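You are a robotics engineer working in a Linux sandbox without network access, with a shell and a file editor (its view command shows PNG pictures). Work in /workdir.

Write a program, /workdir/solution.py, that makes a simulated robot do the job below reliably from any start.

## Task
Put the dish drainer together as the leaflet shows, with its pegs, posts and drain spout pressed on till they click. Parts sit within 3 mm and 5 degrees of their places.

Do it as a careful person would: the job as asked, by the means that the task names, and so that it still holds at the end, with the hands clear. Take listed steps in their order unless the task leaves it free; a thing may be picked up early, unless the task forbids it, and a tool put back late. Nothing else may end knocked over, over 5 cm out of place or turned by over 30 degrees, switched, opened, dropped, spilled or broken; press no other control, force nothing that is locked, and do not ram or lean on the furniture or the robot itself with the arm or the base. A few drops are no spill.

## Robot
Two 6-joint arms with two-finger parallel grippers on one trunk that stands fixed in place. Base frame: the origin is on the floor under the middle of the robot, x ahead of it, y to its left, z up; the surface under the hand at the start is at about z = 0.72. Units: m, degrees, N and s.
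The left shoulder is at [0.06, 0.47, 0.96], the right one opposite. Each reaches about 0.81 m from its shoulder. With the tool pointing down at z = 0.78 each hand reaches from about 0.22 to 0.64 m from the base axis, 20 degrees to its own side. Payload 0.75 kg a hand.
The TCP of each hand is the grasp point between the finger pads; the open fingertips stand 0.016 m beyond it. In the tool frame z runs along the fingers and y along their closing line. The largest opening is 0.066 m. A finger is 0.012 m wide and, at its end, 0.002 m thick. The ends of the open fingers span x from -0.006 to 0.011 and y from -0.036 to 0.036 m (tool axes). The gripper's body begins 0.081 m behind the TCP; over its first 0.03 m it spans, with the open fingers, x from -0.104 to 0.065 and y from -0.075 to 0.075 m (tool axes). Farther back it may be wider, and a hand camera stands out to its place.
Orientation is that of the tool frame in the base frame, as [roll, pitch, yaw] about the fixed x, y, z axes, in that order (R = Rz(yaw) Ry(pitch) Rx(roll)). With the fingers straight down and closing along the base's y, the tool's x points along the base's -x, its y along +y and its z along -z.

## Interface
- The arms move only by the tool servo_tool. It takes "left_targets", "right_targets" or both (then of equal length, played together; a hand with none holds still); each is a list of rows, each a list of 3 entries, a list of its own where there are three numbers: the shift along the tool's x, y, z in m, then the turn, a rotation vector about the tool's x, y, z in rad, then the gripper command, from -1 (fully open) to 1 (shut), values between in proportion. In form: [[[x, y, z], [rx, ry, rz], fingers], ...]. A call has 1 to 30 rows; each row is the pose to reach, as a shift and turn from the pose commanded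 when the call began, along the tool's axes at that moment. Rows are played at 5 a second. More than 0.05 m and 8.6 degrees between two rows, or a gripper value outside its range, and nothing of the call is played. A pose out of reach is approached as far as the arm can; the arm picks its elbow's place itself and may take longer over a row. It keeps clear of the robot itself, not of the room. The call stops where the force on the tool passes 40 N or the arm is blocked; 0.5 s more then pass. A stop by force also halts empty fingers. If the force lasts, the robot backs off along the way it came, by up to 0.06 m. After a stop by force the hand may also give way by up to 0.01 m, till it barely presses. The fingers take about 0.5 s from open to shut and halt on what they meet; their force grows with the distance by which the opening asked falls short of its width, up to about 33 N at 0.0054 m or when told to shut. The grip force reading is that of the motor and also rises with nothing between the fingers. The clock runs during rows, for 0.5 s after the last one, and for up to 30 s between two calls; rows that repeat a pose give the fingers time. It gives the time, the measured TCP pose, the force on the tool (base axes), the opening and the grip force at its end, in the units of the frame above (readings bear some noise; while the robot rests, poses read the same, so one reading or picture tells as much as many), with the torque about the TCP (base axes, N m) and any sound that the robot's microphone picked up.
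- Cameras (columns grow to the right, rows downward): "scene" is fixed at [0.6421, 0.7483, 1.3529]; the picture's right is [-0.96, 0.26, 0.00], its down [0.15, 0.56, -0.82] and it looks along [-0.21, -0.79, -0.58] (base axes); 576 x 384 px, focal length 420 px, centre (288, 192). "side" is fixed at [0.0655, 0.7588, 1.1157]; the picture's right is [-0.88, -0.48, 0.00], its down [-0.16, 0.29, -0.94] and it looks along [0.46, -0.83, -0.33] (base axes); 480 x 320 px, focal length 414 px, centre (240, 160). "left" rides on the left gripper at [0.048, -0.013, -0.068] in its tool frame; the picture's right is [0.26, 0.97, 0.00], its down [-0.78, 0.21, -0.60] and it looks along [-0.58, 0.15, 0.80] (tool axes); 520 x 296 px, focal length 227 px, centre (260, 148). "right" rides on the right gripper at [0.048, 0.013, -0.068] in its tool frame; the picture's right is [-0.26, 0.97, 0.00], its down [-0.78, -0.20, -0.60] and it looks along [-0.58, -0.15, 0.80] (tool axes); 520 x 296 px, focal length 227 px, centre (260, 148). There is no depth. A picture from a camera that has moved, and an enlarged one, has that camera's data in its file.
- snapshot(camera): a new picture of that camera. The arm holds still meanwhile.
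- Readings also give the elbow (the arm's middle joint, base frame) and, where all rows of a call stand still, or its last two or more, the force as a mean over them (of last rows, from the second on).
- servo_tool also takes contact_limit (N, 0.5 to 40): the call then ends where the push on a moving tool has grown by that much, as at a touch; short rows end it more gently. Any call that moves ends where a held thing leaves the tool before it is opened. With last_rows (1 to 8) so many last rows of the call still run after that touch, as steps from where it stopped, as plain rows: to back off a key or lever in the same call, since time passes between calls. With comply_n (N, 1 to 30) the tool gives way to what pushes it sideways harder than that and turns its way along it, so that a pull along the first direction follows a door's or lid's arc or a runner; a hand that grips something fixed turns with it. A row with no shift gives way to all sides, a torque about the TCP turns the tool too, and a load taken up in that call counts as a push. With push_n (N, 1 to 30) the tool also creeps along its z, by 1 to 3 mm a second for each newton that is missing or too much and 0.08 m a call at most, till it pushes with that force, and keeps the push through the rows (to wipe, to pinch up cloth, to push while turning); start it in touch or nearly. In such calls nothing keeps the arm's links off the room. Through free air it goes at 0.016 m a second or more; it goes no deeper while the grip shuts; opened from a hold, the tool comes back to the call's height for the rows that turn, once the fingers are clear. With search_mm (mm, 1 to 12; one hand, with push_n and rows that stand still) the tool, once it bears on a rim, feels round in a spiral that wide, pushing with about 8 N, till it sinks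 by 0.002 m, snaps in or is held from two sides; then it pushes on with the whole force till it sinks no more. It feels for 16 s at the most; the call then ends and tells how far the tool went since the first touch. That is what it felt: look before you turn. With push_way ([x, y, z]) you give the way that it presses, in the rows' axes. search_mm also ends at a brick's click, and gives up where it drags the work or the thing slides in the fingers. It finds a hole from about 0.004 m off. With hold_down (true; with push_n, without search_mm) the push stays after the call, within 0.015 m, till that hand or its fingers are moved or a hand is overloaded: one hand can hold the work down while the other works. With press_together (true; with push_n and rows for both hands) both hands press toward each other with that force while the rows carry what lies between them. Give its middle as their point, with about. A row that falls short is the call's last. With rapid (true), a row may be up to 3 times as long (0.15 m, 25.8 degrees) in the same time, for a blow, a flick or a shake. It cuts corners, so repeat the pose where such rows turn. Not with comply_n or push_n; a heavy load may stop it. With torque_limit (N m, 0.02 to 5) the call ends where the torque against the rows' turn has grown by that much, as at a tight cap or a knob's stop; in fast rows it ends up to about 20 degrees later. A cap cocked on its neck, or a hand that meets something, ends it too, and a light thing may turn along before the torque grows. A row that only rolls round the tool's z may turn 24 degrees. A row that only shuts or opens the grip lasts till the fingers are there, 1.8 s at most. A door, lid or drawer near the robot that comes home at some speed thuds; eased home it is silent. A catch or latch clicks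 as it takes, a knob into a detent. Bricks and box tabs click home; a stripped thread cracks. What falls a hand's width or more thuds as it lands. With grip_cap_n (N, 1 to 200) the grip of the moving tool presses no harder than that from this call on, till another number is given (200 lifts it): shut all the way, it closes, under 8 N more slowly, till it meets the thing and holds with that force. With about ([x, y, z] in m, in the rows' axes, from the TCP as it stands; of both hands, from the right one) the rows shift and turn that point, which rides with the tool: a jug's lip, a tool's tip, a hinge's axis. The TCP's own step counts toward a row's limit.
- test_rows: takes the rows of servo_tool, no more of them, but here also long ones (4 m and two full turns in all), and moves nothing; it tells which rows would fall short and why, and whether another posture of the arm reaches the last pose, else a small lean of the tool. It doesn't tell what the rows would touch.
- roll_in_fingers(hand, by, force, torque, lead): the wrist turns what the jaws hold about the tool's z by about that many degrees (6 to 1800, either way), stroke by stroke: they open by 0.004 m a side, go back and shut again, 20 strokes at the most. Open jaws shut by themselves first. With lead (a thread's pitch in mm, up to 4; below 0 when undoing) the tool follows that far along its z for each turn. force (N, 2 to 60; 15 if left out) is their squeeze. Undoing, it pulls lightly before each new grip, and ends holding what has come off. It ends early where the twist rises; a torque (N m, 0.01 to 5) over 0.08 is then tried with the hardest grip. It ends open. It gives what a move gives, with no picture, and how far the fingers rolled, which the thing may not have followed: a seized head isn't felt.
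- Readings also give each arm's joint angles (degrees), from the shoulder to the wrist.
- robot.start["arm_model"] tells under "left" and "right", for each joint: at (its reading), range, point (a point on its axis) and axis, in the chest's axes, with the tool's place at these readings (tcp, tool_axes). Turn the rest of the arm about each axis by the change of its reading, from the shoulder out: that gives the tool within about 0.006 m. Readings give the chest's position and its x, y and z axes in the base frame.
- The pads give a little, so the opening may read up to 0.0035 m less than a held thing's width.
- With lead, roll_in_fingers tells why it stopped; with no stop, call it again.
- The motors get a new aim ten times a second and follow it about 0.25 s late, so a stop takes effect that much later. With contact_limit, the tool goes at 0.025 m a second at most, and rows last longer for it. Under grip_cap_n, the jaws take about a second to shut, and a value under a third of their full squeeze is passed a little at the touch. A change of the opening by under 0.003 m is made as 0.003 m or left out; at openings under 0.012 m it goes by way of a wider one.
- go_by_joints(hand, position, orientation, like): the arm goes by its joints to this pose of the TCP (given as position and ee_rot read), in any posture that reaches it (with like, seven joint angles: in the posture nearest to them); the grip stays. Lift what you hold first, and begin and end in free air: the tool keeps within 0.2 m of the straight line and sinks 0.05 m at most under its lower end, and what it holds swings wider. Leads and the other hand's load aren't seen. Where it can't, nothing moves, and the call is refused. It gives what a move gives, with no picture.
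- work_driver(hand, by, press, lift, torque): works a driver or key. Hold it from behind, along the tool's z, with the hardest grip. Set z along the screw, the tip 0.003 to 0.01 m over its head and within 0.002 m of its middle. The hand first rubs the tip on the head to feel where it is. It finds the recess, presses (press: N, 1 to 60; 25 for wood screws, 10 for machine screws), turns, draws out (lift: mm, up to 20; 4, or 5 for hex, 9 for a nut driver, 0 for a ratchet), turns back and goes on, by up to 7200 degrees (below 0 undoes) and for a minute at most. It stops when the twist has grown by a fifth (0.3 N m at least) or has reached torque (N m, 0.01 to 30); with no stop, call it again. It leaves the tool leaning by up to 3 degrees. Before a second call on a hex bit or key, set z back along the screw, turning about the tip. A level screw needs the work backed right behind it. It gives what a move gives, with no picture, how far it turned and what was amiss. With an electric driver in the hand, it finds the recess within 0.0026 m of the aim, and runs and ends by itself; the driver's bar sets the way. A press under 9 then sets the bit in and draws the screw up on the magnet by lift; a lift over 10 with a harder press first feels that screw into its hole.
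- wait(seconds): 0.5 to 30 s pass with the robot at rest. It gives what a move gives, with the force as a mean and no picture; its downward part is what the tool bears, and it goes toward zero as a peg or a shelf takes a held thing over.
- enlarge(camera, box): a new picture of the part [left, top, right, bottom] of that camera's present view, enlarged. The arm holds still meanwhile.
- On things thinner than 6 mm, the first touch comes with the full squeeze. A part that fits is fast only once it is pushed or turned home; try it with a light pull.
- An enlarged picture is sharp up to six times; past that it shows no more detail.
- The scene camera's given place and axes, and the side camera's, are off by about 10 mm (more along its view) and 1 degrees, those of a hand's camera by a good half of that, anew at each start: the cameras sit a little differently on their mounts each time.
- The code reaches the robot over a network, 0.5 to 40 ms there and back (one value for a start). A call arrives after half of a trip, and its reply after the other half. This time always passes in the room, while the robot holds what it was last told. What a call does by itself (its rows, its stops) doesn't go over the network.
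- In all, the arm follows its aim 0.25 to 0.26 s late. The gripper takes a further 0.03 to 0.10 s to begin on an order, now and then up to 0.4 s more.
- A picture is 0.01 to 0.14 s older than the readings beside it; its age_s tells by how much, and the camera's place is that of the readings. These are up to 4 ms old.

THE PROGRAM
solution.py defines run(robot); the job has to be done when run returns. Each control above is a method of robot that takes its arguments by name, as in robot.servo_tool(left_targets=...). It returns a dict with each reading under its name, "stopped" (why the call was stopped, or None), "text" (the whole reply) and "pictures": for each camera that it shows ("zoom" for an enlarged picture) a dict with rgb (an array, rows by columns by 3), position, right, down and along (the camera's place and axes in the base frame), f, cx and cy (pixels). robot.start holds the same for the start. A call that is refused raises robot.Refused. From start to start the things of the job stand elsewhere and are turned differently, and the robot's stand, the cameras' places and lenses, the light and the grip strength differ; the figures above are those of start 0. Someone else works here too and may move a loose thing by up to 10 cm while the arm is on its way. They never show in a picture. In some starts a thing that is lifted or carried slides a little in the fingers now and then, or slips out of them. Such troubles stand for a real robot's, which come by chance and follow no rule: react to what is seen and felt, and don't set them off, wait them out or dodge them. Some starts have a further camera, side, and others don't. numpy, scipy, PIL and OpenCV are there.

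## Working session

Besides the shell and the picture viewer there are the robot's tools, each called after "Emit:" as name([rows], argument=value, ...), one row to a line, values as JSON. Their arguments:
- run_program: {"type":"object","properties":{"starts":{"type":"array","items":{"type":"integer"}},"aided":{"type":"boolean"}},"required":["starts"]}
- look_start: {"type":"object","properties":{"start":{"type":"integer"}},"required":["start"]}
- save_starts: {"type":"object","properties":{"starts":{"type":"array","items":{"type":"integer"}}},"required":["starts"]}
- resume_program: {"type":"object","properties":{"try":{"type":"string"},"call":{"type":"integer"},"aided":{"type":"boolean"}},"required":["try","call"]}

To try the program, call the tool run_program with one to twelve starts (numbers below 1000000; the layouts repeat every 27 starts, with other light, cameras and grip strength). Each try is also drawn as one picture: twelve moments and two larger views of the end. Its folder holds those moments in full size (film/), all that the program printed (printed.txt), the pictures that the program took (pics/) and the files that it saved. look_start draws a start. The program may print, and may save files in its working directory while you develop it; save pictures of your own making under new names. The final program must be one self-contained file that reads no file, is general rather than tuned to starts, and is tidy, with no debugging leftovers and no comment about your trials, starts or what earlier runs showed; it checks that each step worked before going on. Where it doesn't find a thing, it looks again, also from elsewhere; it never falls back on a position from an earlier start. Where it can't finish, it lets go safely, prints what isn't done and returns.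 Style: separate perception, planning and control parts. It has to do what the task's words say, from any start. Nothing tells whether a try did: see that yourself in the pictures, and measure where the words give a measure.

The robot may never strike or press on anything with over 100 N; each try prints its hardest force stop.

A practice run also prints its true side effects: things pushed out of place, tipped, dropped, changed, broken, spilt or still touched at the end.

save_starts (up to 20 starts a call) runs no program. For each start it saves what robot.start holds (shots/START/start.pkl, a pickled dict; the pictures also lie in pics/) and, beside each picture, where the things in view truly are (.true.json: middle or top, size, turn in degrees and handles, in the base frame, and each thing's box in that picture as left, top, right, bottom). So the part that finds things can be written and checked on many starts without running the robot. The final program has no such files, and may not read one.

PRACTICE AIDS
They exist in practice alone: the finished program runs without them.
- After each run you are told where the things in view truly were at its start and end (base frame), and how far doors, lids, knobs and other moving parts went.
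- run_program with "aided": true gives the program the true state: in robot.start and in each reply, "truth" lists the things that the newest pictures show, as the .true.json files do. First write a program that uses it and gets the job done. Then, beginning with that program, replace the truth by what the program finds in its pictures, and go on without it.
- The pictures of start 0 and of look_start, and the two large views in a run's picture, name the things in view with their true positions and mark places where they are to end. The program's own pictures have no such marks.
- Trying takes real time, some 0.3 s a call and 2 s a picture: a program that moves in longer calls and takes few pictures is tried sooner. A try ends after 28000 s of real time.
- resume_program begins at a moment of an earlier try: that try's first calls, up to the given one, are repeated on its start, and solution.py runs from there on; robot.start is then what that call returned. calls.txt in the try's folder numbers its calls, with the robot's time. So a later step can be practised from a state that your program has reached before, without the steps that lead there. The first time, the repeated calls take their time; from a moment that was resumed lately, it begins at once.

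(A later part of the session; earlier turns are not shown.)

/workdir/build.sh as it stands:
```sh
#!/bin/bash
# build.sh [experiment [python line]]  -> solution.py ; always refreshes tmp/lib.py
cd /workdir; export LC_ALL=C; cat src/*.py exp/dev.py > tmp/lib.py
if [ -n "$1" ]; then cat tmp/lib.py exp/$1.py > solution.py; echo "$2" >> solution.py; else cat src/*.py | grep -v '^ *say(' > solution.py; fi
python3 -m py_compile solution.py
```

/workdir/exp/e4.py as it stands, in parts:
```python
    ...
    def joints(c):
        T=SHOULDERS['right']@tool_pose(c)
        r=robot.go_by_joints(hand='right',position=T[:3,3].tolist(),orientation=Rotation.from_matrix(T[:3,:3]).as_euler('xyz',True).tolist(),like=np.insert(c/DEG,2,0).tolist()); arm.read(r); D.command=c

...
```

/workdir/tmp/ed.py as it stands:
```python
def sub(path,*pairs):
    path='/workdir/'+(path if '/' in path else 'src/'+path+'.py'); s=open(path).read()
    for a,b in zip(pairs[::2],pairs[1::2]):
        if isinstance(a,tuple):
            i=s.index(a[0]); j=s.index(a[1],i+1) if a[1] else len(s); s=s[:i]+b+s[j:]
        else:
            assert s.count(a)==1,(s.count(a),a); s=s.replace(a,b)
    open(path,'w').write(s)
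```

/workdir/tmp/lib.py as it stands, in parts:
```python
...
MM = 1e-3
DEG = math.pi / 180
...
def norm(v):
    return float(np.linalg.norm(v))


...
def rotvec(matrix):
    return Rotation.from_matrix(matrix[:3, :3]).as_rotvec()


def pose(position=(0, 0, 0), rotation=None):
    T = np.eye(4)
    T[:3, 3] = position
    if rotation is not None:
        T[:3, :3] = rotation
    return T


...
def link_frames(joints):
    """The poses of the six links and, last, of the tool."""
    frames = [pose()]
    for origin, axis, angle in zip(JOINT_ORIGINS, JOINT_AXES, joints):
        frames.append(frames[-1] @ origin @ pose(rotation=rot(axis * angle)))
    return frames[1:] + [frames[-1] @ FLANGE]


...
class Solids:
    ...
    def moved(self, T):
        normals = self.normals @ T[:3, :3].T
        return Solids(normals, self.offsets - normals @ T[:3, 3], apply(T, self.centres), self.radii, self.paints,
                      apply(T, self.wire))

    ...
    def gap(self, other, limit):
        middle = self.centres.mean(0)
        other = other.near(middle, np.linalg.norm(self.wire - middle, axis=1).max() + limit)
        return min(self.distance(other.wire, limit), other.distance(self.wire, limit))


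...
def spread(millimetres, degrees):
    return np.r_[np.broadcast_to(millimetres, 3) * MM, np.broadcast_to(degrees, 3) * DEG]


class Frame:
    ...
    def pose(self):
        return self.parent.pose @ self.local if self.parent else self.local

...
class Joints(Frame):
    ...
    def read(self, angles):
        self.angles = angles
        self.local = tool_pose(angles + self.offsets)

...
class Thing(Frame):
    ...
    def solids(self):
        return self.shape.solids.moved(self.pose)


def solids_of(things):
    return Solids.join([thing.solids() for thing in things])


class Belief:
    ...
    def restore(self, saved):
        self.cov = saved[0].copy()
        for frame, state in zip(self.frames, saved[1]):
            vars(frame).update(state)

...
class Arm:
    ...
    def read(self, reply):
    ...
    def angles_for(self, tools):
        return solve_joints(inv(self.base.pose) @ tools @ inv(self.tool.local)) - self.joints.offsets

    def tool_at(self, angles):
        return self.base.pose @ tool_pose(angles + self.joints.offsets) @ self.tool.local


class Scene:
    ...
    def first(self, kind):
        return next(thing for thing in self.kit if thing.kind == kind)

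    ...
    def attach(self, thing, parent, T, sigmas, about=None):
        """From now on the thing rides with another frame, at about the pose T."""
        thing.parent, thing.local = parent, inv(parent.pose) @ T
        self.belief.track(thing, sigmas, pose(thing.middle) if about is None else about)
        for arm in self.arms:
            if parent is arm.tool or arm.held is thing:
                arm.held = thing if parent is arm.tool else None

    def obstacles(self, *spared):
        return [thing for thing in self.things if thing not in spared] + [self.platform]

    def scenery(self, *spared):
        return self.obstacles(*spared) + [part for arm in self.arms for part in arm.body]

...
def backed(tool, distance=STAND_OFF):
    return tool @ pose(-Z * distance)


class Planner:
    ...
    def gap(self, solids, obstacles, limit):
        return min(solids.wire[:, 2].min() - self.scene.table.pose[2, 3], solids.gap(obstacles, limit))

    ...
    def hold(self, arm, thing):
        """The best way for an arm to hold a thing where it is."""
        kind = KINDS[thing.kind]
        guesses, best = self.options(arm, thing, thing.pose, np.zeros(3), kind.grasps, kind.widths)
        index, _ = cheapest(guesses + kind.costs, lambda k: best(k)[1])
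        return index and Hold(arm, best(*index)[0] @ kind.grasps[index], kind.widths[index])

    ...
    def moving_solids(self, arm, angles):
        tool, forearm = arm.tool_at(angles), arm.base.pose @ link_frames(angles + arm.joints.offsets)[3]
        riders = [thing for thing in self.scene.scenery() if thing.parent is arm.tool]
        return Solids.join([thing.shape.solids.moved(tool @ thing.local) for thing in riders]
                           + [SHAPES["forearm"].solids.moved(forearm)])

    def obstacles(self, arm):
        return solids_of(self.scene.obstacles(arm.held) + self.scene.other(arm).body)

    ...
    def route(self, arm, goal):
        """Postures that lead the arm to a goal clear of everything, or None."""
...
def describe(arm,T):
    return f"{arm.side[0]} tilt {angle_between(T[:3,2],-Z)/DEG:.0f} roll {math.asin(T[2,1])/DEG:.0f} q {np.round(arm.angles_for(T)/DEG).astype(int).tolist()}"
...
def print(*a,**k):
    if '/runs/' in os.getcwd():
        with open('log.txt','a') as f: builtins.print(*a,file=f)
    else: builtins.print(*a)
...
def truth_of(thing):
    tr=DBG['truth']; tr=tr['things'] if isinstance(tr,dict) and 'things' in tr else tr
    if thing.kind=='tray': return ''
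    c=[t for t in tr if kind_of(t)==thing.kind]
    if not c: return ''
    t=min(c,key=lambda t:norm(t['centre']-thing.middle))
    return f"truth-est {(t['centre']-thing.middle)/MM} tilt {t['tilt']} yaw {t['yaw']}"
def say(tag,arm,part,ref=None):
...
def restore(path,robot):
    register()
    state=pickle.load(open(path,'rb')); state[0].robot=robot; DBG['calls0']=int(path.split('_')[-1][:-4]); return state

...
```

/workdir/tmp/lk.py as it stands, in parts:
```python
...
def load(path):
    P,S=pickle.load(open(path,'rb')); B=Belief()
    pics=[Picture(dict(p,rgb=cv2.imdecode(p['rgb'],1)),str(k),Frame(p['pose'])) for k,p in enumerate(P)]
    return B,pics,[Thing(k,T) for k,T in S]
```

View /workdir/tmp/m.jpg

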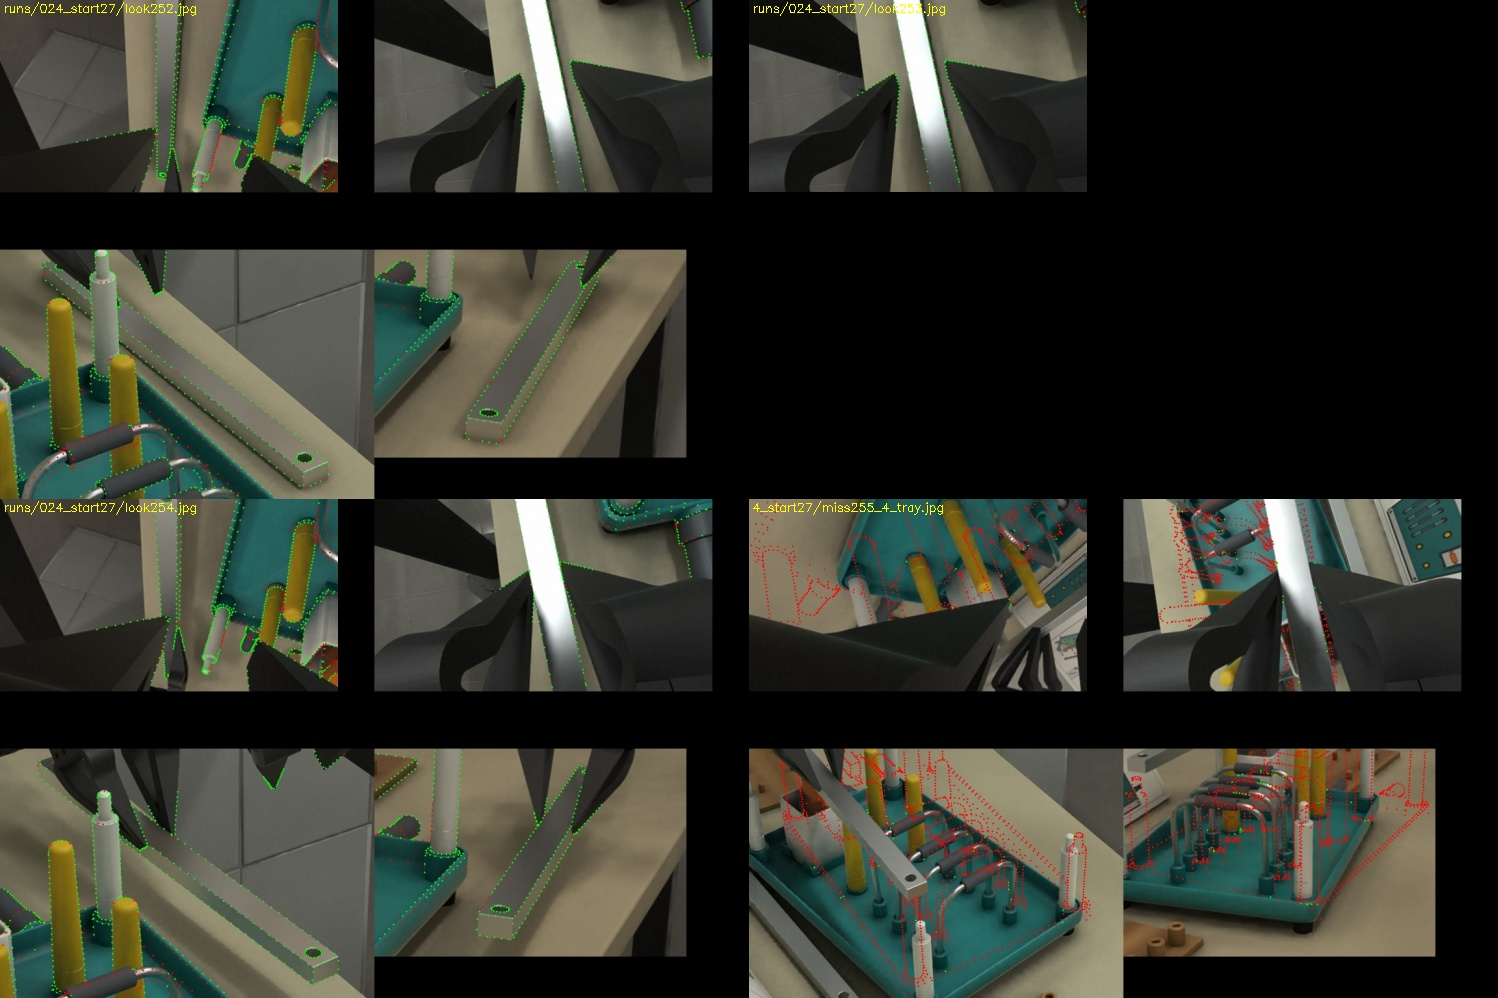

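```bash
cd /workdir && cat src/b_arm.py src/c_shape.py && cat > tmp/rp.py <<'E'
import sys; sys.path.insert(0,'/workdir/tmp')
from lib import *
import lib
class R: Refused=Exception
sc,job=restore('/workdir/runs/024_start27/ck_14rail_1540.pkl',R())
P=pickle.load(open('/workdir/runs/024_start27/plays.pkl','rb'))
look=pickle.load(open('/workdir/runs/024_start27/look254.pkl','rb'))[1]
rails=[T for k,T in look if k=='rail']; T=max(rails,key=lambda T:T[2,3])
rail=min([t for t in sc.kit if t.kind=='rail'],key=lambda t:norm(t.pose[:3,3]-T[:3,3]))
for p in P:
    if 1264<p['t']<1285:
        arm=[a for a in sc.arms if a.side==p['side']][0]
        arm.joints.read(p['q0'])
        if p['t']>1284: sc.attach(rail,arm.tool,T,spread(1,1))
        print(p['side'],p['t0'],p['t'],p['held'],len(p['c']),p['F'])
        if p['t']>1270:
          for c in p['c']:
            s=job.planner.moving_solids(arm,c)
            g=sorted((s.gap(solids_of([t]),0.06),t.kind) for t in sc.obstacles(arm.held))[0]
            if g[0]<0.06: print('   ',np.round(c/DEG),arm.tool_at(c)[:3,3]/MM,'%.0f'%(g[0]/MM),g[1])
        arm.joints.read(p['q'])
E
python3 tmp/rp.py
```

```text
# =============================================================================
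# Arm kinematics, in the frame of the arm's shoulder.
# =============================================================================

SHOULDERS = {"left": pose((0.06, 0.47, 0.96)), "right": pose((0.06, -0.47, 0.96))}
UPPER_ARM, FOREARM, HAND = np.array([0.05955, 0, 0.3]), 0.3, 0.19974
FLANGE = pose(X * HAND, rot(Y * math.pi / 2))
JOINT_AXES = (Z, Y, Y, X, Y, X)
JOINT_ORIGINS = (pose(), pose(), pose(UPPER_ARM, rot(-Y * math.pi / 2)), pose(X * FOREARM), pose(), pose())


def link_frames(joints):
    """The poses of the six links and, last, of the tool."""
    frames = [pose()]
    for origin, axis, angle in zip(JOINT_ORIGINS, JOINT_AXES, joints):
        frames.append(frames[-1] @ origin @ pose(rotation=rot(axis * angle)))
    return frames[1:] + [frames[-1] @ FLANGE]


def tool_pose(joints):
    return link_frames(joints)[-1]


def jacobian(joints, point):
    """How a point that rides with the tool shifts and turns with each joint."""
    frames = np.array(link_frames(joints)[:6])
    axes = np.einsum("kij,kj->ki", frames[:, :3, :3], JOINT_AXES)
    return np.c_[np.cross(axes, point - frames[:, :3, 3]), axes].T


def solve_joints(tools):
    """Joint angles for one tool pose or a stack of them; NaN where out of reach."""
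    wrist = tools[..., :3, 3] - HAND * tools[..., :3, 2]
    span, upper = np.linalg.norm(wrist, axis=-1), norm(UPPER_ARM)
    with np.errstate(invalid="ignore"):
        at_shoulder = np.arccos((upper ** 2 + span ** 2 - FOREARM ** 2) / (2 * upper * span))
        at_elbow = np.arccos((upper ** 2 + FOREARM ** 2 - span ** 2) / (2 * upper * FOREARM))
    waist = np.arctan2(wrist[..., 1], wrist[..., 0])
    rise = np.arcsin(wrist[..., 2] / span) + at_shoulder
    shoulder = math.atan2(UPPER_ARM[2], UPPER_ARM[0]) - rise
    dip = math.pi - at_elbow - rise
    along = np.stack([np.cos(waist) * np.cos(dip), np.sin(waist) * np.cos(dip), -np.sin(dip)], -1)
    across = np.stack([-np.sin(waist), np.cos(waist), 0 * waist], -1)
    M = np.stack([along, across, np.cross(along, across)], -2) @ tools[..., :3, :3] @ FLANGE[:3, :3].T
    return np.stack([waist, shoulder, dip - shoulder + math.pi / 2, np.arctan2(M[..., 1, 0], -M[..., 2, 0]),
                     np.arccos(np.clip(M[..., 0, 0], -1, 1)), np.arctan2(M[..., 0, 1], M[..., 0, 2])], -1)


# =============================================================================
# Shapes: convex solids (what hides and what collides) and edges (what shows).
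# =============================================================================

BLANK, TEAL, YELLOW, ORANGE, WOOD, WHITE, METAL, GREY, BLACK, PAPER = range(10)
FACES = 12


class Solids:
    """A set of convex solids, each bounded by planes, with points along their edges."""

    def __init__(self, normals, offsets, centres, radii, paints, wire):
        self.normals, self.offsets, self.centres = normals, offsets, centres
        self.radii, self.paints, self.wire = radii, paints, wire

    @staticmethod
    def hull(corners, paint):
        planes = ConvexHull(corners).equations
        planes = planes[~np.tril(planes[:, :3] @ planes[:, :3].T > 1 - 1e-7, -1).any(1)]
        on_plane = (np.abs(corners @ planes[:, :3].T + planes[:, 3]) < 1e-7).astype(int)
        wire = [np.linspace(corners[i], corners[j], int(norm(corners[i] - corners[j]) / (5 * MM)) + 2)[1:-1]
                for i, j in zip(*np.nonzero(np.tril(on_plane @ on_plane.T, -1) >= 2))]
        planes = np.resize(planes, (1, FACES, 4))
        centre = corners.mean(0, keepdims=True)
        return Solids(planes[..., :3], planes[..., 3], centre, np.linalg.norm(corners - centre, axis=1).max()[None],
                      np.array([paint]), np.vstack([corners] + wire))

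    @staticmethod
    def join(sets):
        return Solids(*(np.concatenate(column) for column in zip(*(vars(s).values() for s in sets))))

    def moved(self, T):
        normals = self.normals @ T[:3, :3].T
        return Solids(normals, self.offsets - normals @ T[:3, 3], apply(T, self.centres), self.radii, self.paints,
                      apply(T, self.wire))

    def near(self, point, radius):
        """Only what lies within a radius of a point."""
        keep = np.linalg.norm(self.centres - point, axis=1) < self.radii + radius
        return Solids(self.normals[keep], self.offsets[keep], self.centres[keep], self.radii[keep], self.paints[keep],
                      self.wire[cdist([point], self.wire)[0] < radius])

    def cast(self, eye, rays, shrink=0.0):
        """How far each ray goes (in its own lengths) till it meets a solid, and that solid's paint."""
        depth, paint = np.full(len(rays), np.inf), np.full(len(rays), BLANK)
        centres = self.centres - eye
        tangent = np.sum(centres ** 2, 1) - self.radii ** 2
        m, n = np.nonzero(centres @ unit(rays).T > np.where(tangent > 0, np.sqrt(np.abs(tangent)), -np.inf)[:, None])
        slope = np.einsum("kfi,ki->kf", self.normals[m], rays[n]) + 1e-12
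        crossing = -(self.normals @ eye + self.offsets + shrink)[m] / slope
        enter, leave = np.where(slope < 0, crossing, -np.inf).max(1), np.where(slope > 0, crossing, np.inf).min(1)
        hits = np.nonzero((enter > 0) & (enter < leave))[0]
        hits = hits[np.argsort(-enter[hits])]
        depth[n[hits]], paint[n[hits]] = enter[hits], self.paints[m[hits]]
        return depth, paint

    def distance(self, points, limit):
        """The least distance of the points from the solids (below 0: inside), up to a limit."""
        m, n = np.nonzero(cdist(self.centres, points) < self.radii[:, None] + limit)
        return (np.einsum("kfi,ki->kf", self.normals[m], points[n]) + self.offsets[m]).max(1).min(initial=limit)

    def gap(self, other, limit):
        middle = self.centres.mean(0)
        other = other.near(middle, np.linalg.norm(self.wire - middle, axis=1).max() + limit)
        return min(self.distance(other.wire, limit), other.distance(self.wire, limit))


class Shape:
    """A model built in millimetres. Edges with a radius are the outlines of round bars."""

    def __init__(self, paint):
        self.paint, self._edges, self._solids = paint, [], []

    def edge(self, points, tangents, radius):
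        n = len(points)
        for side in (1, -1) if np.any(radius) else (1,):
            self._edges.append(np.c_[points * MM, np.broadcast_to(unit(tangents), (n, 3)),
                                     np.broadcast_to(side * radius, n) * MM, np.full(n, self.paint)])

    def line(self, a, b, n, radius=0.0, end_radius=None):
        share = (np.arange(n) + 0.5) / max(n, 1)
        way = np.subtract(b, a)
        self.edge(a + share[:, None] * way, way, radius + ((end_radius or radius) - radius) * share)

    def arc(self, centre, u, v, size, n, radius=0.0, span=2 * math.pi):
        angle = (np.arange(n)[:, None] + 0.5) / n * span
        self.edge(centre + size * (np.cos(angle) * u + np.sin(angle) * v),
                  np.cos(angle) * v - np.sin(angle) * u, radius)

    def ring(self, centre, size, n, axis=Z):
        self.arc(centre, *turn_onto(Z, axis).T[:2], size, n)

    def outline(self, half_x, half_y, z, corner, counts, radius=0.0):
        """A level rectangle with round corners."""
        for s in (1, -1):
            self.line((corner - half_x, s * half_y, z), (half_x - corner, s * half_y, z), counts[0], radius)
            self.line((s * half_x, corner - half_y, z), (s * half_x, half_y - corner, z), counts[1], radius)
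            for t in (1, -1):
                centre = (s * (half_x - corner), t * (half_y - corner), z)
                self.arc(centre, s * X, t * Y, corner, counts[2], radius, math.pi / 2)

    def solid(self, corners):
        self._solids.append(Solids.hull(np.array(corners, float) * MM, self.paint))

    def rod(self, a, b, radius, n=0, end_radius=None):
        self.line(a, b, n, radius, end_radius)
        angle = np.arange(FACES - 2) * 2 * math.pi / (FACES - 2)
        circle = np.c_[np.cos(angle), np.sin(angle)] @ turn_onto(Z, np.subtract(b, a)).T[:2]
        self.solid(np.r_[a + radius * circle, b + (end_radius or radius) * circle])

    def stud(self, x, y, foot, top, radius, n=3):
        self.rod((x, y, foot), (x, y, top), radius, n)
        self.ring((x, y, top), radius - 0.25, int(8 + 0.8 * radius))

    def block(self, a, b, counts=(0, 0, 0)):
        corners = np.array(list(itertools.product(*zip(a, b))), float)
        self.solid(corners)
        for axis, n in enumerate(counts):
            for start in corners[corners[:, axis] == a[axis]]:
                self.line(start, start + np.eye(3)[axis] * (b[axis] - a[axis]), n)

    def include(self, shape, T):
        self._edges.append(np.c_[apply(T, shape.points), shape.tangents @ T[:3, :3].T, shape.radii, shape.paints])
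        self._solids.append(shape.solids.moved(T))

    def done(self):
        edges = np.vstack(self._edges)
        self.points, self.tangents, self.radii, self.paints = edges[:, :3], edges[:, 3:6], edges[:, 6:7], edges[:, 7]
        self.solids = Solids.join(self._solids)
        self.middle = (self.solids.wire.min(0) + self.solids.wire.max(0)) / 2
        self.length_axis = np.ptp(self.solids.wire, axis=0).argmax()
        return self

    def contour(self, eye):
        """The edge points as they show from an eye."""
        out = eye - self.points
        out -= self.tangents * np.sum(out * self.tangents, 1, keepdims=True)
        sine = np.minimum(np.abs(self.radii) / (np.linalg.norm(out, axis=1, keepdims=True) + 1e-9), 1)
        aside = np.cross(self.tangents, unit(out))
        return self.points + np.abs(self.radii) * sine * unit(out) + self.radii * np.sqrt(1 - sine ** 2) * aside

    def shows(self, eye):
        """Which of the edge points the shape doesn't itself hide from an eye."""
        return self.solids.cast(eye, self.contour(eye) - eye, 0.3 * MM)[0] > 1
right 1263.9 1264.7 rail 1 [ 3.3  1.5 -7.4]
right 1264.7 1265.4 rail 1 [ 3.6  2.5 -6.1]
right 1265.4 1266.5 rail 3 [ 3.4  1.4 -6.5]
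left 1266.5 1273.3 None 27 [0.2 0.1 0.3]
right 1273.3 1284.6 rail 41 [-14.   -6.7   0.1]
    [ 18.  25. 130.  78.  37.  35.] [ 355.53 -245.36  781.58] 21 peg board
    [ 19.  25. 129.  77.  38.  36.] [ 364.44 -240.15  786.77] 8 peg board
    [ 19.  25. 126.  76.  39.  38.] [ 377.58 -232.56  795.12] -14 peg board
    [ 19.  25. 123.  74.  39.  40.] [ 390.36 -225.07  804.25] -30 peg board
    [ 19.  25. 121.  73.  40.  43.] [ 402.64 -217.72  813.88] -23 peg board
    [ 20.  25. 118.  72.  41.  45.] [ 414.42 -210.51  823.99] -10 peg board
    [ 20.  25. 115.  71.  42.  47.] [ 425.69 -203.47  834.55] -10 peg board
    [ 20.  25. 113.  70.  43.  49.] [ 436.45 -196.6   845.54] 1 peg
    [ 20.  25. 110.  69.  43.  51.] [ 446.69 -189.92  856.93] 3 peg
    [ 21.  25. 108.  67.  44.  53.] [ 456.42 -183.43  868.7 ] 12 peg
    [ 21.  25. 105.  66.  45.  55.] [ 465.63 -177.14  880.82] 22 peg
    [ 21.  25. 102.  65.  46.  57.] [ 474.33 -171.07  893.26] 31 peg
    [ 21.  25. 100.  64.  47.  59.] [ 482.5  -165.22  906.02] 41 peg
    [22. 25. 97. 63. 47. 61.] [ 490.17 -159.59  919.05] 51 peg
    [24. 35. 72. 50. 56. 84.] [ 540.85 -116.53  952.99] 56 leaflet
    [24. 36. 69. 49. 57. 85.] [ 544.13 -113.68  950.76] 48 leaflet
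    [25. 37. 67. 48. 58. 87.] [ 547.33 -110.95  948.41] 41 leaflet
    [25. 39. 65. 47. 59. 89.] [ 550.44 -108.34  945.94] 38 leaflet
    [25. 40. 63. 46. 59. 91.] [ 553.47 -105.85  943.36] 36 leaflet
    [25. 41. 61. 45. 60. 93.] [ 556.41 -103.47  940.67] 34 leaflet
    [26. 42. 59. 44. 61. 95.] [ 559.28 -101.22  937.88] 32 leaflet
    [26. 44. 57. 43. 62. 97.] [562.06 -99.08 935.  ] 30 leaflet
    [26. 45. 55. 42. 62. 99.] [564.76 -97.07 932.03] 28 leaflet
    [ 26.  46.  52.  41.  63. 101.] [567.37 -95.17 928.97] 26 leaflet
    [ 26.  48.  50.  40.  64. 103.] [569.9  -93.4  925.85] 25 leaflet
    [ 27.  49.  48.  39.  65. 105.] [572.36 -91.75 922.62] 25 leaflet
    [ 27.  51.  47.  39.  64. 105.] [576.86 -88.77 911.66] 16 leaflet
    [ 27.  53.  45.  39.  64. 105.] [580.62 -85.96 900.29] 10 leaflet
    [ 27.  54.  44.  39.  64. 104.] [583.61 -83.87 890.67] 5 leaflet
    [ 27.  55.  43.  39.  64. 104.] [585.56 -83.03 884.83] -0 leaflet
    [ 27.  56.  43.  39.  64. 104.] [586.56 -83.33 882.83] -2 leaflet
```

```bash
cd /workdir && cat src/e_belief.py && cat >> tmp/rp.py <<'E'
for t in sc.kit: print(t.kind,getattr(t.parent,'kind','-'),t.pose[:3,3]/MM,rotvec(t.pose)/DEG, t in sc.missing)
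E
python3 tmp/rp.py | tail -22
```

```text
# =============================================================================
# Perception, 1: one Gaussian belief over the errors of arms, cameras and things.
# =============================================================================

def spread(millimetres, degrees):
    return np.r_[np.broadcast_to(millimetres, 3) * MM, np.broadcast_to(degrees, 3) * DEG]


class Frame:
    """A pose relative to a parent frame, or to the robot's base."""

    def __init__(self, local, parent=None):
        self.local, self.parent, self.slot = local, parent, None

    @property
    def pose(self):
        return self.parent.pose @ self.local if self.parent else self.local

    def own_effect(self):
        return twists(self.pose)

    def correct(self, step):
        self.local = self.local @ pose(step[:3], rot(step[3:]))


class Joints(Frame):
    """An arm: its joints stand off their readings by unknown offsets."""

    def __init__(self, parent):
        super().__init__(pose(), parent)
        self.angles, self.offsets = np.zeros(6), np.zeros(6)

    def read(self, angles):
        self.angles = angles
        self.local = tool_pose(angles + self.offsets)

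    def own_effect(self):
        return twists(self.parent.pose) @ jacobian(self.angles + self.offsets, np.zeros(3))

    def correct(self, step):
        self.offsets = self.offsets + step
        self.read(self.angles)


class Thing(Frame):
    def __init__(self, kind, local, parent=None):
        super().__init__(local, parent)
        self.kind, self.shape = kind, SHAPES[kind]

    @property
    def middle(self):
        return apply(self.pose, self.shape.middle)

    def points(self):
        return apply(self.pose, self.shape.points)

    def solids(self):
        return self.shape.solids.moved(self.pose)


def solids_of(things):
    return Solids.join([thing.solids() for thing in things])


class Belief:
    def __init__(self):
        self.frames, self.cov = [], np.zeros((0, 0))

    def track(self, frame, sigmas, about=None):
        """Begins to estimate a frame afresh."""
        if frame.slot is None:
            frame.slot = slice(len(self.cov), len(self.cov) + 6)
            self.frames.append(frame)
            self.cov = np.pad(self.cov, (0, 6))
        self.loosen(frame, sigmas, about, keep=0.0)
        return frame

    def loosen(self, frame, sigmas, about=None, keep=1.0):
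        """Lets a frame have moved by so much, along and round the axes of the pose 'about'."""
        own = np.diag(sigmas) if about is None else twists(inv(frame.pose) @ about) * sigmas
        self.cov[frame.slot] *= keep
        self.cov[:, frame.slot] *= keep
        self.cov[frame.slot, frame.slot] += own @ own.T

    def effect(self, frame):
        """How the frame moves with each of the errors."""
        matrix = np.zeros((6, len(self.cov)))
        while frame:
            if frame.slot:
                matrix[:, frame.slot] = frame.own_effect()
            frame = frame.parent
        return matrix

    def effect_within(self, frame, other):
        return twists(inv(frame.pose)) @ (self.effect(frame) - self.effect(other))

    def doubt(self, frame, other):
        """How far a frame may be off along and round its own axes, judged from another frame."""
        rows = self.effect_within(frame, other)
        return np.sqrt(np.diag(rows @ self.cov @ rows.T))

    def observe(self, frame, other, T, sigmas):
        """Takes a frame, judged from another, to have the pose T, give or take so much."""
        rows = self.effect_within(frame, other)
        link, own = self.cov @ rows.T, rows @ self.cov @ rows.T
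        self.correct(link @ np.linalg.solve(own + np.diag(sigmas / 5) ** 2, between(pose(), inv(frame.pose) @ T)))
        self.cov = self.cov - link @ np.linalg.solve(own + np.diag(sigmas) ** 2, link.T)

    def saved(self):
        return self.cov.copy(), [dict(vars(frame)) for frame in self.frames]

    def restore(self, saved):
        self.cov = saved[0].copy()
        for frame, state in zip(self.frames, saved[1]):
            vars(frame).update(state)

    @contextlib.contextmanager
    def on_trial(self):
        """What is learnt in here is forgotten again."""
        saved = self.saved()
        yield
        self.restore(saved)

    def correct(self, step):
        for frame in self.frames:
            frame.correct(step[frame.slot])
    [ 27.  56.  43.  39.  64. 104.] [586.56 -83.33 882.83] -2 leaflet
tray - [493.39 -49.09 718.98] [ 0.01 -0.17  0.18] False
leaflet - [701.25  43.68 717.95] [0.1  0.   4.46] False
peg board - [ 559.93 -373.55  718.77] [ 0.03 -0.26 -0.17] False
post tray [ 403.74 -194.51  753.01] [-0.17 -0.08 90.23] False
peg tray [ 453.66 -157.2   740.15] [  0.28  -0.02 -90.02] False
post tray [ 583.87 -193.89  753.42] [  0.03  -0.21 -44.88] False
peg tray [453.37 -83.13 740.44] [ 0.33 -0.48 90.2 ] False
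post tray [402.88  95.56 753.21] [-0.09 -0.17  0.21] False
peg tray [533.52 -82.87 740.52] [  0.26  -0.14 -74.82] False
post tray [582.9   96.19 753.7 ] [ -0.14  -0.02 135.3 ] False
hoop board - [542.21 228.69 719.17] [ -0.3   -0.04 179.78] False
hoop tray [493.49 -35.03 734.93] [   0.32    3.35 -179.81] False
hoop tray [493.49  -2.89 734.87] [   0.27    0.28 -179.87] False
hoop tray [493.25  28.7  734.86] [   0.22    0.34 -179.9 ] False
hoop tray [492.97  61.29 734.95] [   0.37   -3.56 -179.9 ] False
divider stand - [402.26 277.23 719.17] [ 0.04 -0.04 -0.17] False
divider cup [ 527.59 -160.    738.66] [-1.06 -0.71  0.02] False
cup tray [ 527.71 -158.7   735.  ] [ 0.13 -0.4   0.06] False
rail - [582.95 -54.22 850.72] [-0.05  1.26 89.97] False
rail - [638.34 -81.2  719.31] [  0.41  -0.41 -93.43] False
spout tray [ 448.85 -213.32  742.32] [ 69.29 -69.38  69.38] False
```

```bash
cd /workdir && cat >> tmp/rp.py <<'E'
p=[p for p in P if 1284<p['t']<1285][0]; arm=sc.arms[1]
for c in p['c'][[3,-1]]:
  tool=arm.tool_at(c)
  for r in [t for t in sc.scenery() if t.parent is arm.tool]:
    s=r.shape.solids.moved(tool@r.local)
    print(r.kind,s.wire.min(0)/MM,s.wire.max(0)/MM,sorted((round(s.gap(solids_of([t]),0.06)/MM),t.kind) for t in sc.obstacles(arm.held))[:3])
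E
python3 tmp/rp.py | tail -8
```

```text
rail [ 369.46 -346.92  779.21] [408.99 -32.52 809.99] [(-4, 'post'), (21, 'tray'), (31, 'peg')]
finger [ 403.54 -295.06  793.12] [ 434.65 -207.3   878.4 ] [(4, 'post'), (27, 'tray'), (42, 'spout')]
thumb [ 344.26 -298.44  790.88] [ 377.06 -208.91  873.69] [(18, 'post'), (28, 'tray'), (59, 'spout')]
right palm [ 310.94 -404.83  803.24] [ 466.73 -222.48  991.76] [(60, 'cup'), (60, 'divider'), (60, 'divider stand')]
rail [ 576.84 -205.33  864.18] [597.03 108.37 878.74] [(24, 'post'), (26, 'post'), (36, 'peg')]
finger [ 600.47 -152.66  870.39] [628.9  -66.76 956.17] [(58, 'peg'), (60, 'cup'), (60, 'divider')]
thumb [ 542.56 -152.41  869.93] [573.04 -66.64 955.2 ] [(35, 'peg'), (60, 'cup'), (60, 'divider')]
right palm [ 509.01 -255.77  890.  ] [ 661.65  -77.13 1076.86] [(49, 'post'), (60, 'cup'), (60, 'divider')]
```

```bash
cd /workdir && cat >> tmp/rp.py <<'E'
for l in arm.limbs: s=l.solids(); print(l.kind,s.centres/MM)
print([ (arm.base.pose@f)[:3,3]/MM for f in link_frames(arm.angles)])
E
python3 tmp/rp.py | tail -7
```

```text
upper arm [[  88.94 -452.59  998.54]
 [ 134.67 -415.39 1081.72]
 [ 180.39 -378.19 1164.91]]
forearm [[ 435.33 -166.93 1028.95]
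 [ 501.64 -111.88  978.23]
 [ 567.95  -56.84  927.5 ]]
[array([  66.08, -471.2 ,  956.95]), array([  66.08, -471.2 ,  956.95]), array([ 319.74, -345.29, 1072.5 ]), array([ 583.79, -213.49, 1018.6 ]), array([ 583.79, -213.49, 1018.6 ]), array([ 583.79, -213.49, 1018.6 ]), array([588.52, -85.72, 865.15])]
```

```bash
cd /workdir/tmp && python3 - <<'E'
from ed import sub
sub('g_scene','links[1], links[3]','links[1], links[2]')
sub('k_plan','link_frames(angles + arm.joints.offsets)[3]','link_frames(angles + arm.joints.offsets)[2]')
E
cd ..; grep -A45 "===== spout" runs/024_start36/log.txt | sed -E 's/ +/ /g; s/truth-est/T/' | cut -c1-200
```

```text
[776s L144] ===== spout 1 r tilt 33 roll 0 q [11, 62, 57, 5, 30, -11] at [2, 0, 31] -> r tilt 30 roll -0 q [27, 34, 112, 56, 34, -114]
[814s L150] aim w 15.8 F [-4. -3. 3.] off [-0.48 -0.28 18.57] [ 0.15 -0.23 0.23] sup 0.67 T [-4.77 -3.34 1.34] tilt 91 yaw -170.0
[815s L150] aim w 15.8 F [-3. -2. -5.] off [-0.6 0.52 16.95] [-0.02 0.1 -0.22] sup 0.67 T [-4.9 -2.96 1.32] tilt 90 yaw -175.0
[816s L150] peck w 15.8 F [-5. -3. 2.] off [ 0.72 -0.22 12.52] [-0.11 -0.04 0.05] sup 0.67 T [-5.57 -2.39 1.06] tilt 90 yaw -173.0
[816s L150] peck w 15.8 F [-4. -3. 3.] off [ 0.64 0.32 11.18] [-0.04 -0.02 -0.05] sup 0.67 T [-5.06 -2.73 1.14] tilt 90 yaw -173.0
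[817s L150] peck w 15.8 F [-4. -3. 3.] off [0.08 0.61 7.44] [ 0.05 -0.06 -0.07] sup 0.67 T [-4.79 -2.47 0.72] tilt 90 yaw -172.0
[817s L151] seen w 15.8 F [-4. -3. 3.] off [0.27 0.56 7.2 ] [ 0.22 -0.24 -0.09] sup 0.69 T [-4.89 -2.71 0.6 ] tilt 90 yaw -172.0
[818s L151] sink 0 w 15.8 F [-5. -3. 2.] off [0.25 0.48 4.58] [ 0.16 -0.15 0.03] sup 0.69 T [-4.94 -3.33 1.58] tilt 90 yaw -174.0
[819s L151] sink 0 w 15.8 F [-6. -4. 2.] off [0.29 0.31 2.35] [ 0.14 -0.13 0.07] sup 0.69 T [-5.08 -3.56 1.54] tilt 90 yaw -174.0
[820s L151] sink 0 w 15.8 F [-5. -3. 2.] off [0.36 0.5 1.56] [ 0.13 -0.07 0.1 ] sup 0.69 T [-4.89 -3.36 1.44] tilt 90 yaw -175.0
[820s L151] sink 2 w 15.8 F [-5. -4. 3.] off [0.36 0.19 1.24] [ 0.12 -0.08 0.11] sup 0.69 T [-5.19 -2.68 1.44] tilt 90 yaw -175.0
[821s L151] sink 4 w 15.8 F [-5. -5. 2.] off [ 0.12 -0.02 1.25] [-0.26 0.03 -0.07] sup 0.69 T [-5.24 -2.67 1.64] tilt 90 yaw -177.0
[822s L151] sink 6 w 15.8 F [-6. -8. 5.] off [ 0.03 -0.24 1.04] [-0.28 0.03 -0.08] sup 0.69 T [-5.44 -2.87 0.73] tilt 90 yaw -177.0
[822s L152] sunk w 15.8 F [-6. -8. 5.] off [ 0.62 -0.3 1.36] [-0.26 -1.24 -0.08] sup 0.69 T [-5.42 -2.76 0.7 ] tilt 90 yaw -177.0
[828s L153] follow spout [0.65, 0.68] True
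[828s L153] NOT YET spout [0.58 0.12 2.79] [-0.12 -5.92 -0.11] T [-5.12 -2.41 0.75] tilt 96 yaw -113.0
[847s L157] sink 0 w 15.8 F [-5. -6. 4.] off [-0.51 -0.38 1.5 ] [-0.35 -0.26 -0.26] sup 0.73 T [-5.61 -3.21 1.39] tilt 90 yaw -171.0
[848s L157] sink 2 w 15.8 F [ 2. -1. -1.] off [-0.84 -0.42 1.35] [-0.06 0.26 -0.14] sup 0.73 T [-5.77 -3.35 1.49] tilt 90 yaw -179.0
[848s L157] sink 4 w 15.8 F [ 4. -2. -3.] off [-0.71 -0.44 1.34] [-0.09 0.22 -0.16] sup 0.73 T [-5.79 -3.37 1.38] tilt 90 yaw -178.0
[849s L157] sink 6 w 15.8 F [ 4. -1. -4.] off [-0.75 -0.46 0.97] [-0.37 -0.01 -0.09] sup 0.73 T [-5.68 -2.74 1.53] tilt 90 yaw -173.0
[849s L158] sunk w 15.8 F [ 4. -1. -4.] off [-0.16 -0.32 1.54] [-0.77 -0.2 -0.15] sup 0.70 T [-5.54 -3.72 1.02] tilt 90 yaw -174.0
[855s L159] NOT YET spout [0.73 0.09 2.29] [-0.37 -6.06 -0.08] T [-5.05 -3.04 0.66] tilt 96 yaw -119.0
[865s L163] sink 0 w 15.8 F [-7. -7. 4.] off [-0.54 0.1 1.72] [-0.26 -0.06 -0.21] sup 0.75 T [-4.94 -2.52 1.34] tilt 90 yaw 173.0
[866s L163] sink 2 w 15.8 F [-2. -3. 0.] off [ 0.14 -0.19 1.46] [-0.05 0.26 -0.31] sup 0.75 T [-5.32 -2.77 1.52] tilt 89 yaw 168.0
[866s L163] sink 4 w 15.8 F [ 2. -3. -3.] off [ 0.1 -0.42 1.07] [-0.09 0.17 -0.24] sup 0.75 T [-4.54 -3.17 1.59] tilt 90 yaw 170.0
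[867s L163] sink 6 w 15.8 F [ 2. -3. -3.] off [ 0.36 -0.31 1.06] [-0.21 0.07 -0.25] sup 0.75 T [-4.37 -2.18 1.38] tilt 90 yaw 172.0
[867s L164] sunk w 15.8 F [ 2. -3. -3.] off [ 0.12 -0.17 1.52] [-0.59 0.77 -0.34] sup 0.73 T [-4.73 -2.55 1.31] tilt 90 yaw 172.0
[873s L165] NOT YET spout [0.16 0.18 2.3 ] [-0.06 -5.52 0.11] T [-5.28 -2.97 1. ] tilt 96 yaw -116.0
[884s L169] sink 0 w 15.8 F [-4. -4. 3.] off [-0.33 0.19 1.39] [-0.24 -0.25 -0.2 ] sup 0.71 T [-5.08 -3.19 1.19] tilt 91 yaw -169.0
[885s L169] sink 2 w 15.8 F [-6. -4. 1.] off [-0.3 0.08 1.44] [ 0.12 0.13 -0.16] sup 0.71 T [-4.35 -3.14 1. ] tilt 90 yaw -175.0
[886s L169] sink 1 w 15.8 F [ 1. -3. -1.] off [-0.09 -0.3 0.75] [ 0.03 -0.03 -0.09] sup 0.71 T [-4.69 -3.83 1.85] tilt 90 yaw -173.0
[887s L169] sink 3 w 15.8 F [ 3. -1. -1.] off [-0.09 -0.64 0.65] [0.19 0. 0.13] sup 0.71 T [-5.09 -2.94 0.84] tilt 90 yaw -174.0
[887s L169] sink 5 w 15.8 F [ 1. -4. -1.] off [-0.08 -0.68 0.54] [ 0.1 -0. 0.12] sup 0.71 T [-5.1 -3.05 1.84] tilt 90 yaw -174.0
[888s L169] sink 4 w 15.8 F [ 0. -3. -3.] off [ 0.15 -0.03 -1.06] [-0.28 -0.33 -0.13] sup 0.71 T [-5.27 -3.65 1.75] tilt 91 yaw -167.0
[888s L170] sunk w 15.8 F [ 0. -3. -3.] off [-0.25 0.29 -1.14] [ 0.77 0.79 -0.26] sup 0.68 T [-4.67 -1.53 1.68] tilt 91 yaw -165.0
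[894s L171] NOT YET spout [ 0.69 2.35 -3.35] [-0.61 -5.66 -0.37] T [-3.97 -2.88 0.55] tilt 96 yaw -123.0
[894s L173] follow tray [0.24, 0.57] True
[899s L175] follow spout [0.09, 0.76] True
[911s L176] sink 0 w 15.8 F [-5. -5. 3.] off [-0.35 0.22 1.4 ] [-0.22 -0.1 -0.54] sup 0.71 T [-3.04 -4.78 1.08] tilt 90 yaw -174.0
[911s L176] sink 2 w 15.8 F [ 2. 0. -3.] off [-0.61 -0.34 1.27] [-0.17 0.18 -0.29] sup 0.71 T [-2.62 -4.91 1.22] tilt 90 yaw -179.0
[912s L176] sink 4 w 15.8 F [ 5. -1. -4.] off [-0.46 -0.19 0.78] [-0.1 0.13 -0.15] sup 0.71 T [-2.51 -5.41 1.09] tilt 90 yaw -178.0
[913s L176] sink 6 w 15.8 F [ 4. -2. -4.] off [-0.34 -0.26 0.77] [-0.18 0.09 -0.16] sup 0.71 T [-2.54 -5.41 0.98] tilt 90 yaw -178.0
[913s L177] sunk w 15.8 F [ 4. -2. -4.] off [-0.25 -0.19 1.48] [-0.17 0.05 -0.31] sup 0.71 T [-2.46 -5.02 0.91] tilt 90 yaw -178.0
[919s L178] NOT YET spout [0.08 0.06 2.43] [ 0.08 -5.47 -0.1 ] T [-3.21 -5.22 0.98] tilt 96 yaw -130.0
[932s L182] sink 0 w 15.8 F [-4. -5. 3.] off [-0.89 -0.09 1.22] [-0.23 0.01 -0.04] sup 0.75 T [-3.27 -5.46 1.6 ] tilt 90 yaw -176.0
[933s L182] sink 2 w 15.8 F [-0. -3. -2.] off [-0.81 -0.03 1.08] [ 0.07 0.3 -0.11] sup 0.75 T [-2.34 -5.6 1.4 ] tilt 90 yaw -179.0
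```

```bash
cd /workdir; ls runs/024_start36/ck_9* ; cat > tmp/rq.py <<'E'
import sys,glob; sys.path.insert(0,'/workdir/tmp')
from lib import *
class R: Refused=Exception
sc,job=restore(sorted(glob.glob('/workdir/runs/024_start36/ck_9*'),key=lambda s:int(s.split('_')[-1][:-4]))[1],R())
tray=sc.first('tray'); a=sc.arms[0]
h=job.planner.hold(a,tray); print(h and describe(a,tray.pose@h.grasp))
print(a.angles/DEG, job.planner.route(a,a.angles_for(backed(tray.pose@h.grasp))))
E
python3 tmp/rq.py; ./build.sh main; python3 tmp/rq.py; grep -n " 82[1-9]\.[0-9] s" runs/024_start36/calls.txt
```

```text
runs/024_start36/ck_9spout_1020.pkl
runs/024_start36/ck_9spout_1049.pkl
runs/024_start36/ck_9spout_1077.pkl
runs/024_start36/ck_9spout_1112.pkl
runs/024_start36/ck_9spout_1147.pkl
runs/024_start36/ck_9spout_1179.pkl
runs/024_start36/ck_9spout_1215.pkl
runs/024_start36/ck_9spout_1247.pkl
runs/024_start36/ck_9spout_1278.pkl
runs/024_start36/ck_9spout_962.pkl
l tilt 20 roll 0 q [-52, 34, 106, 37, 32, 102]
[-45.11  35.86  63.88 -15.87  61.99 108.21] None
l tilt 20 roll 0 q [-52, 34, 106, 37, 32, 102]
[-45.11  35.86  63.88 -15.87  61.99 108.21] [array([-0.79,  0.63,  1.11, -0.28,  1.08,  1.89]), array([-0.93,  0.34,  1.83,  0.48,  0.81,  1.96]), array([-0.93,  0.5 ,  1.88,  0.59,  0.61,  1.81])]
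1005:1005 821.2 s servo_tool
1006:1006 821.9 s servo_tool
1007:1007 822.0 s enlarge
1008:1008 822.0 s enlarge
1009:1009 822.0 s enlarge
1010:1010 823.3 s servo_tool
1011:1011 825.4 s servo_tool
1012:1012 826.6 s servo_tool
1013:1013 828.1 s servo_tool
1014:1014 828.1 s enlarge
1015:1015 828.1 s enlarge
1016:1016 828.2 s enlarge
1017:1017 828.5 s enlarge
1018:1018 828.5 s enlarge
1019:1019 828.6 s enlarge
1020:1020 828.6 s enlarge
```

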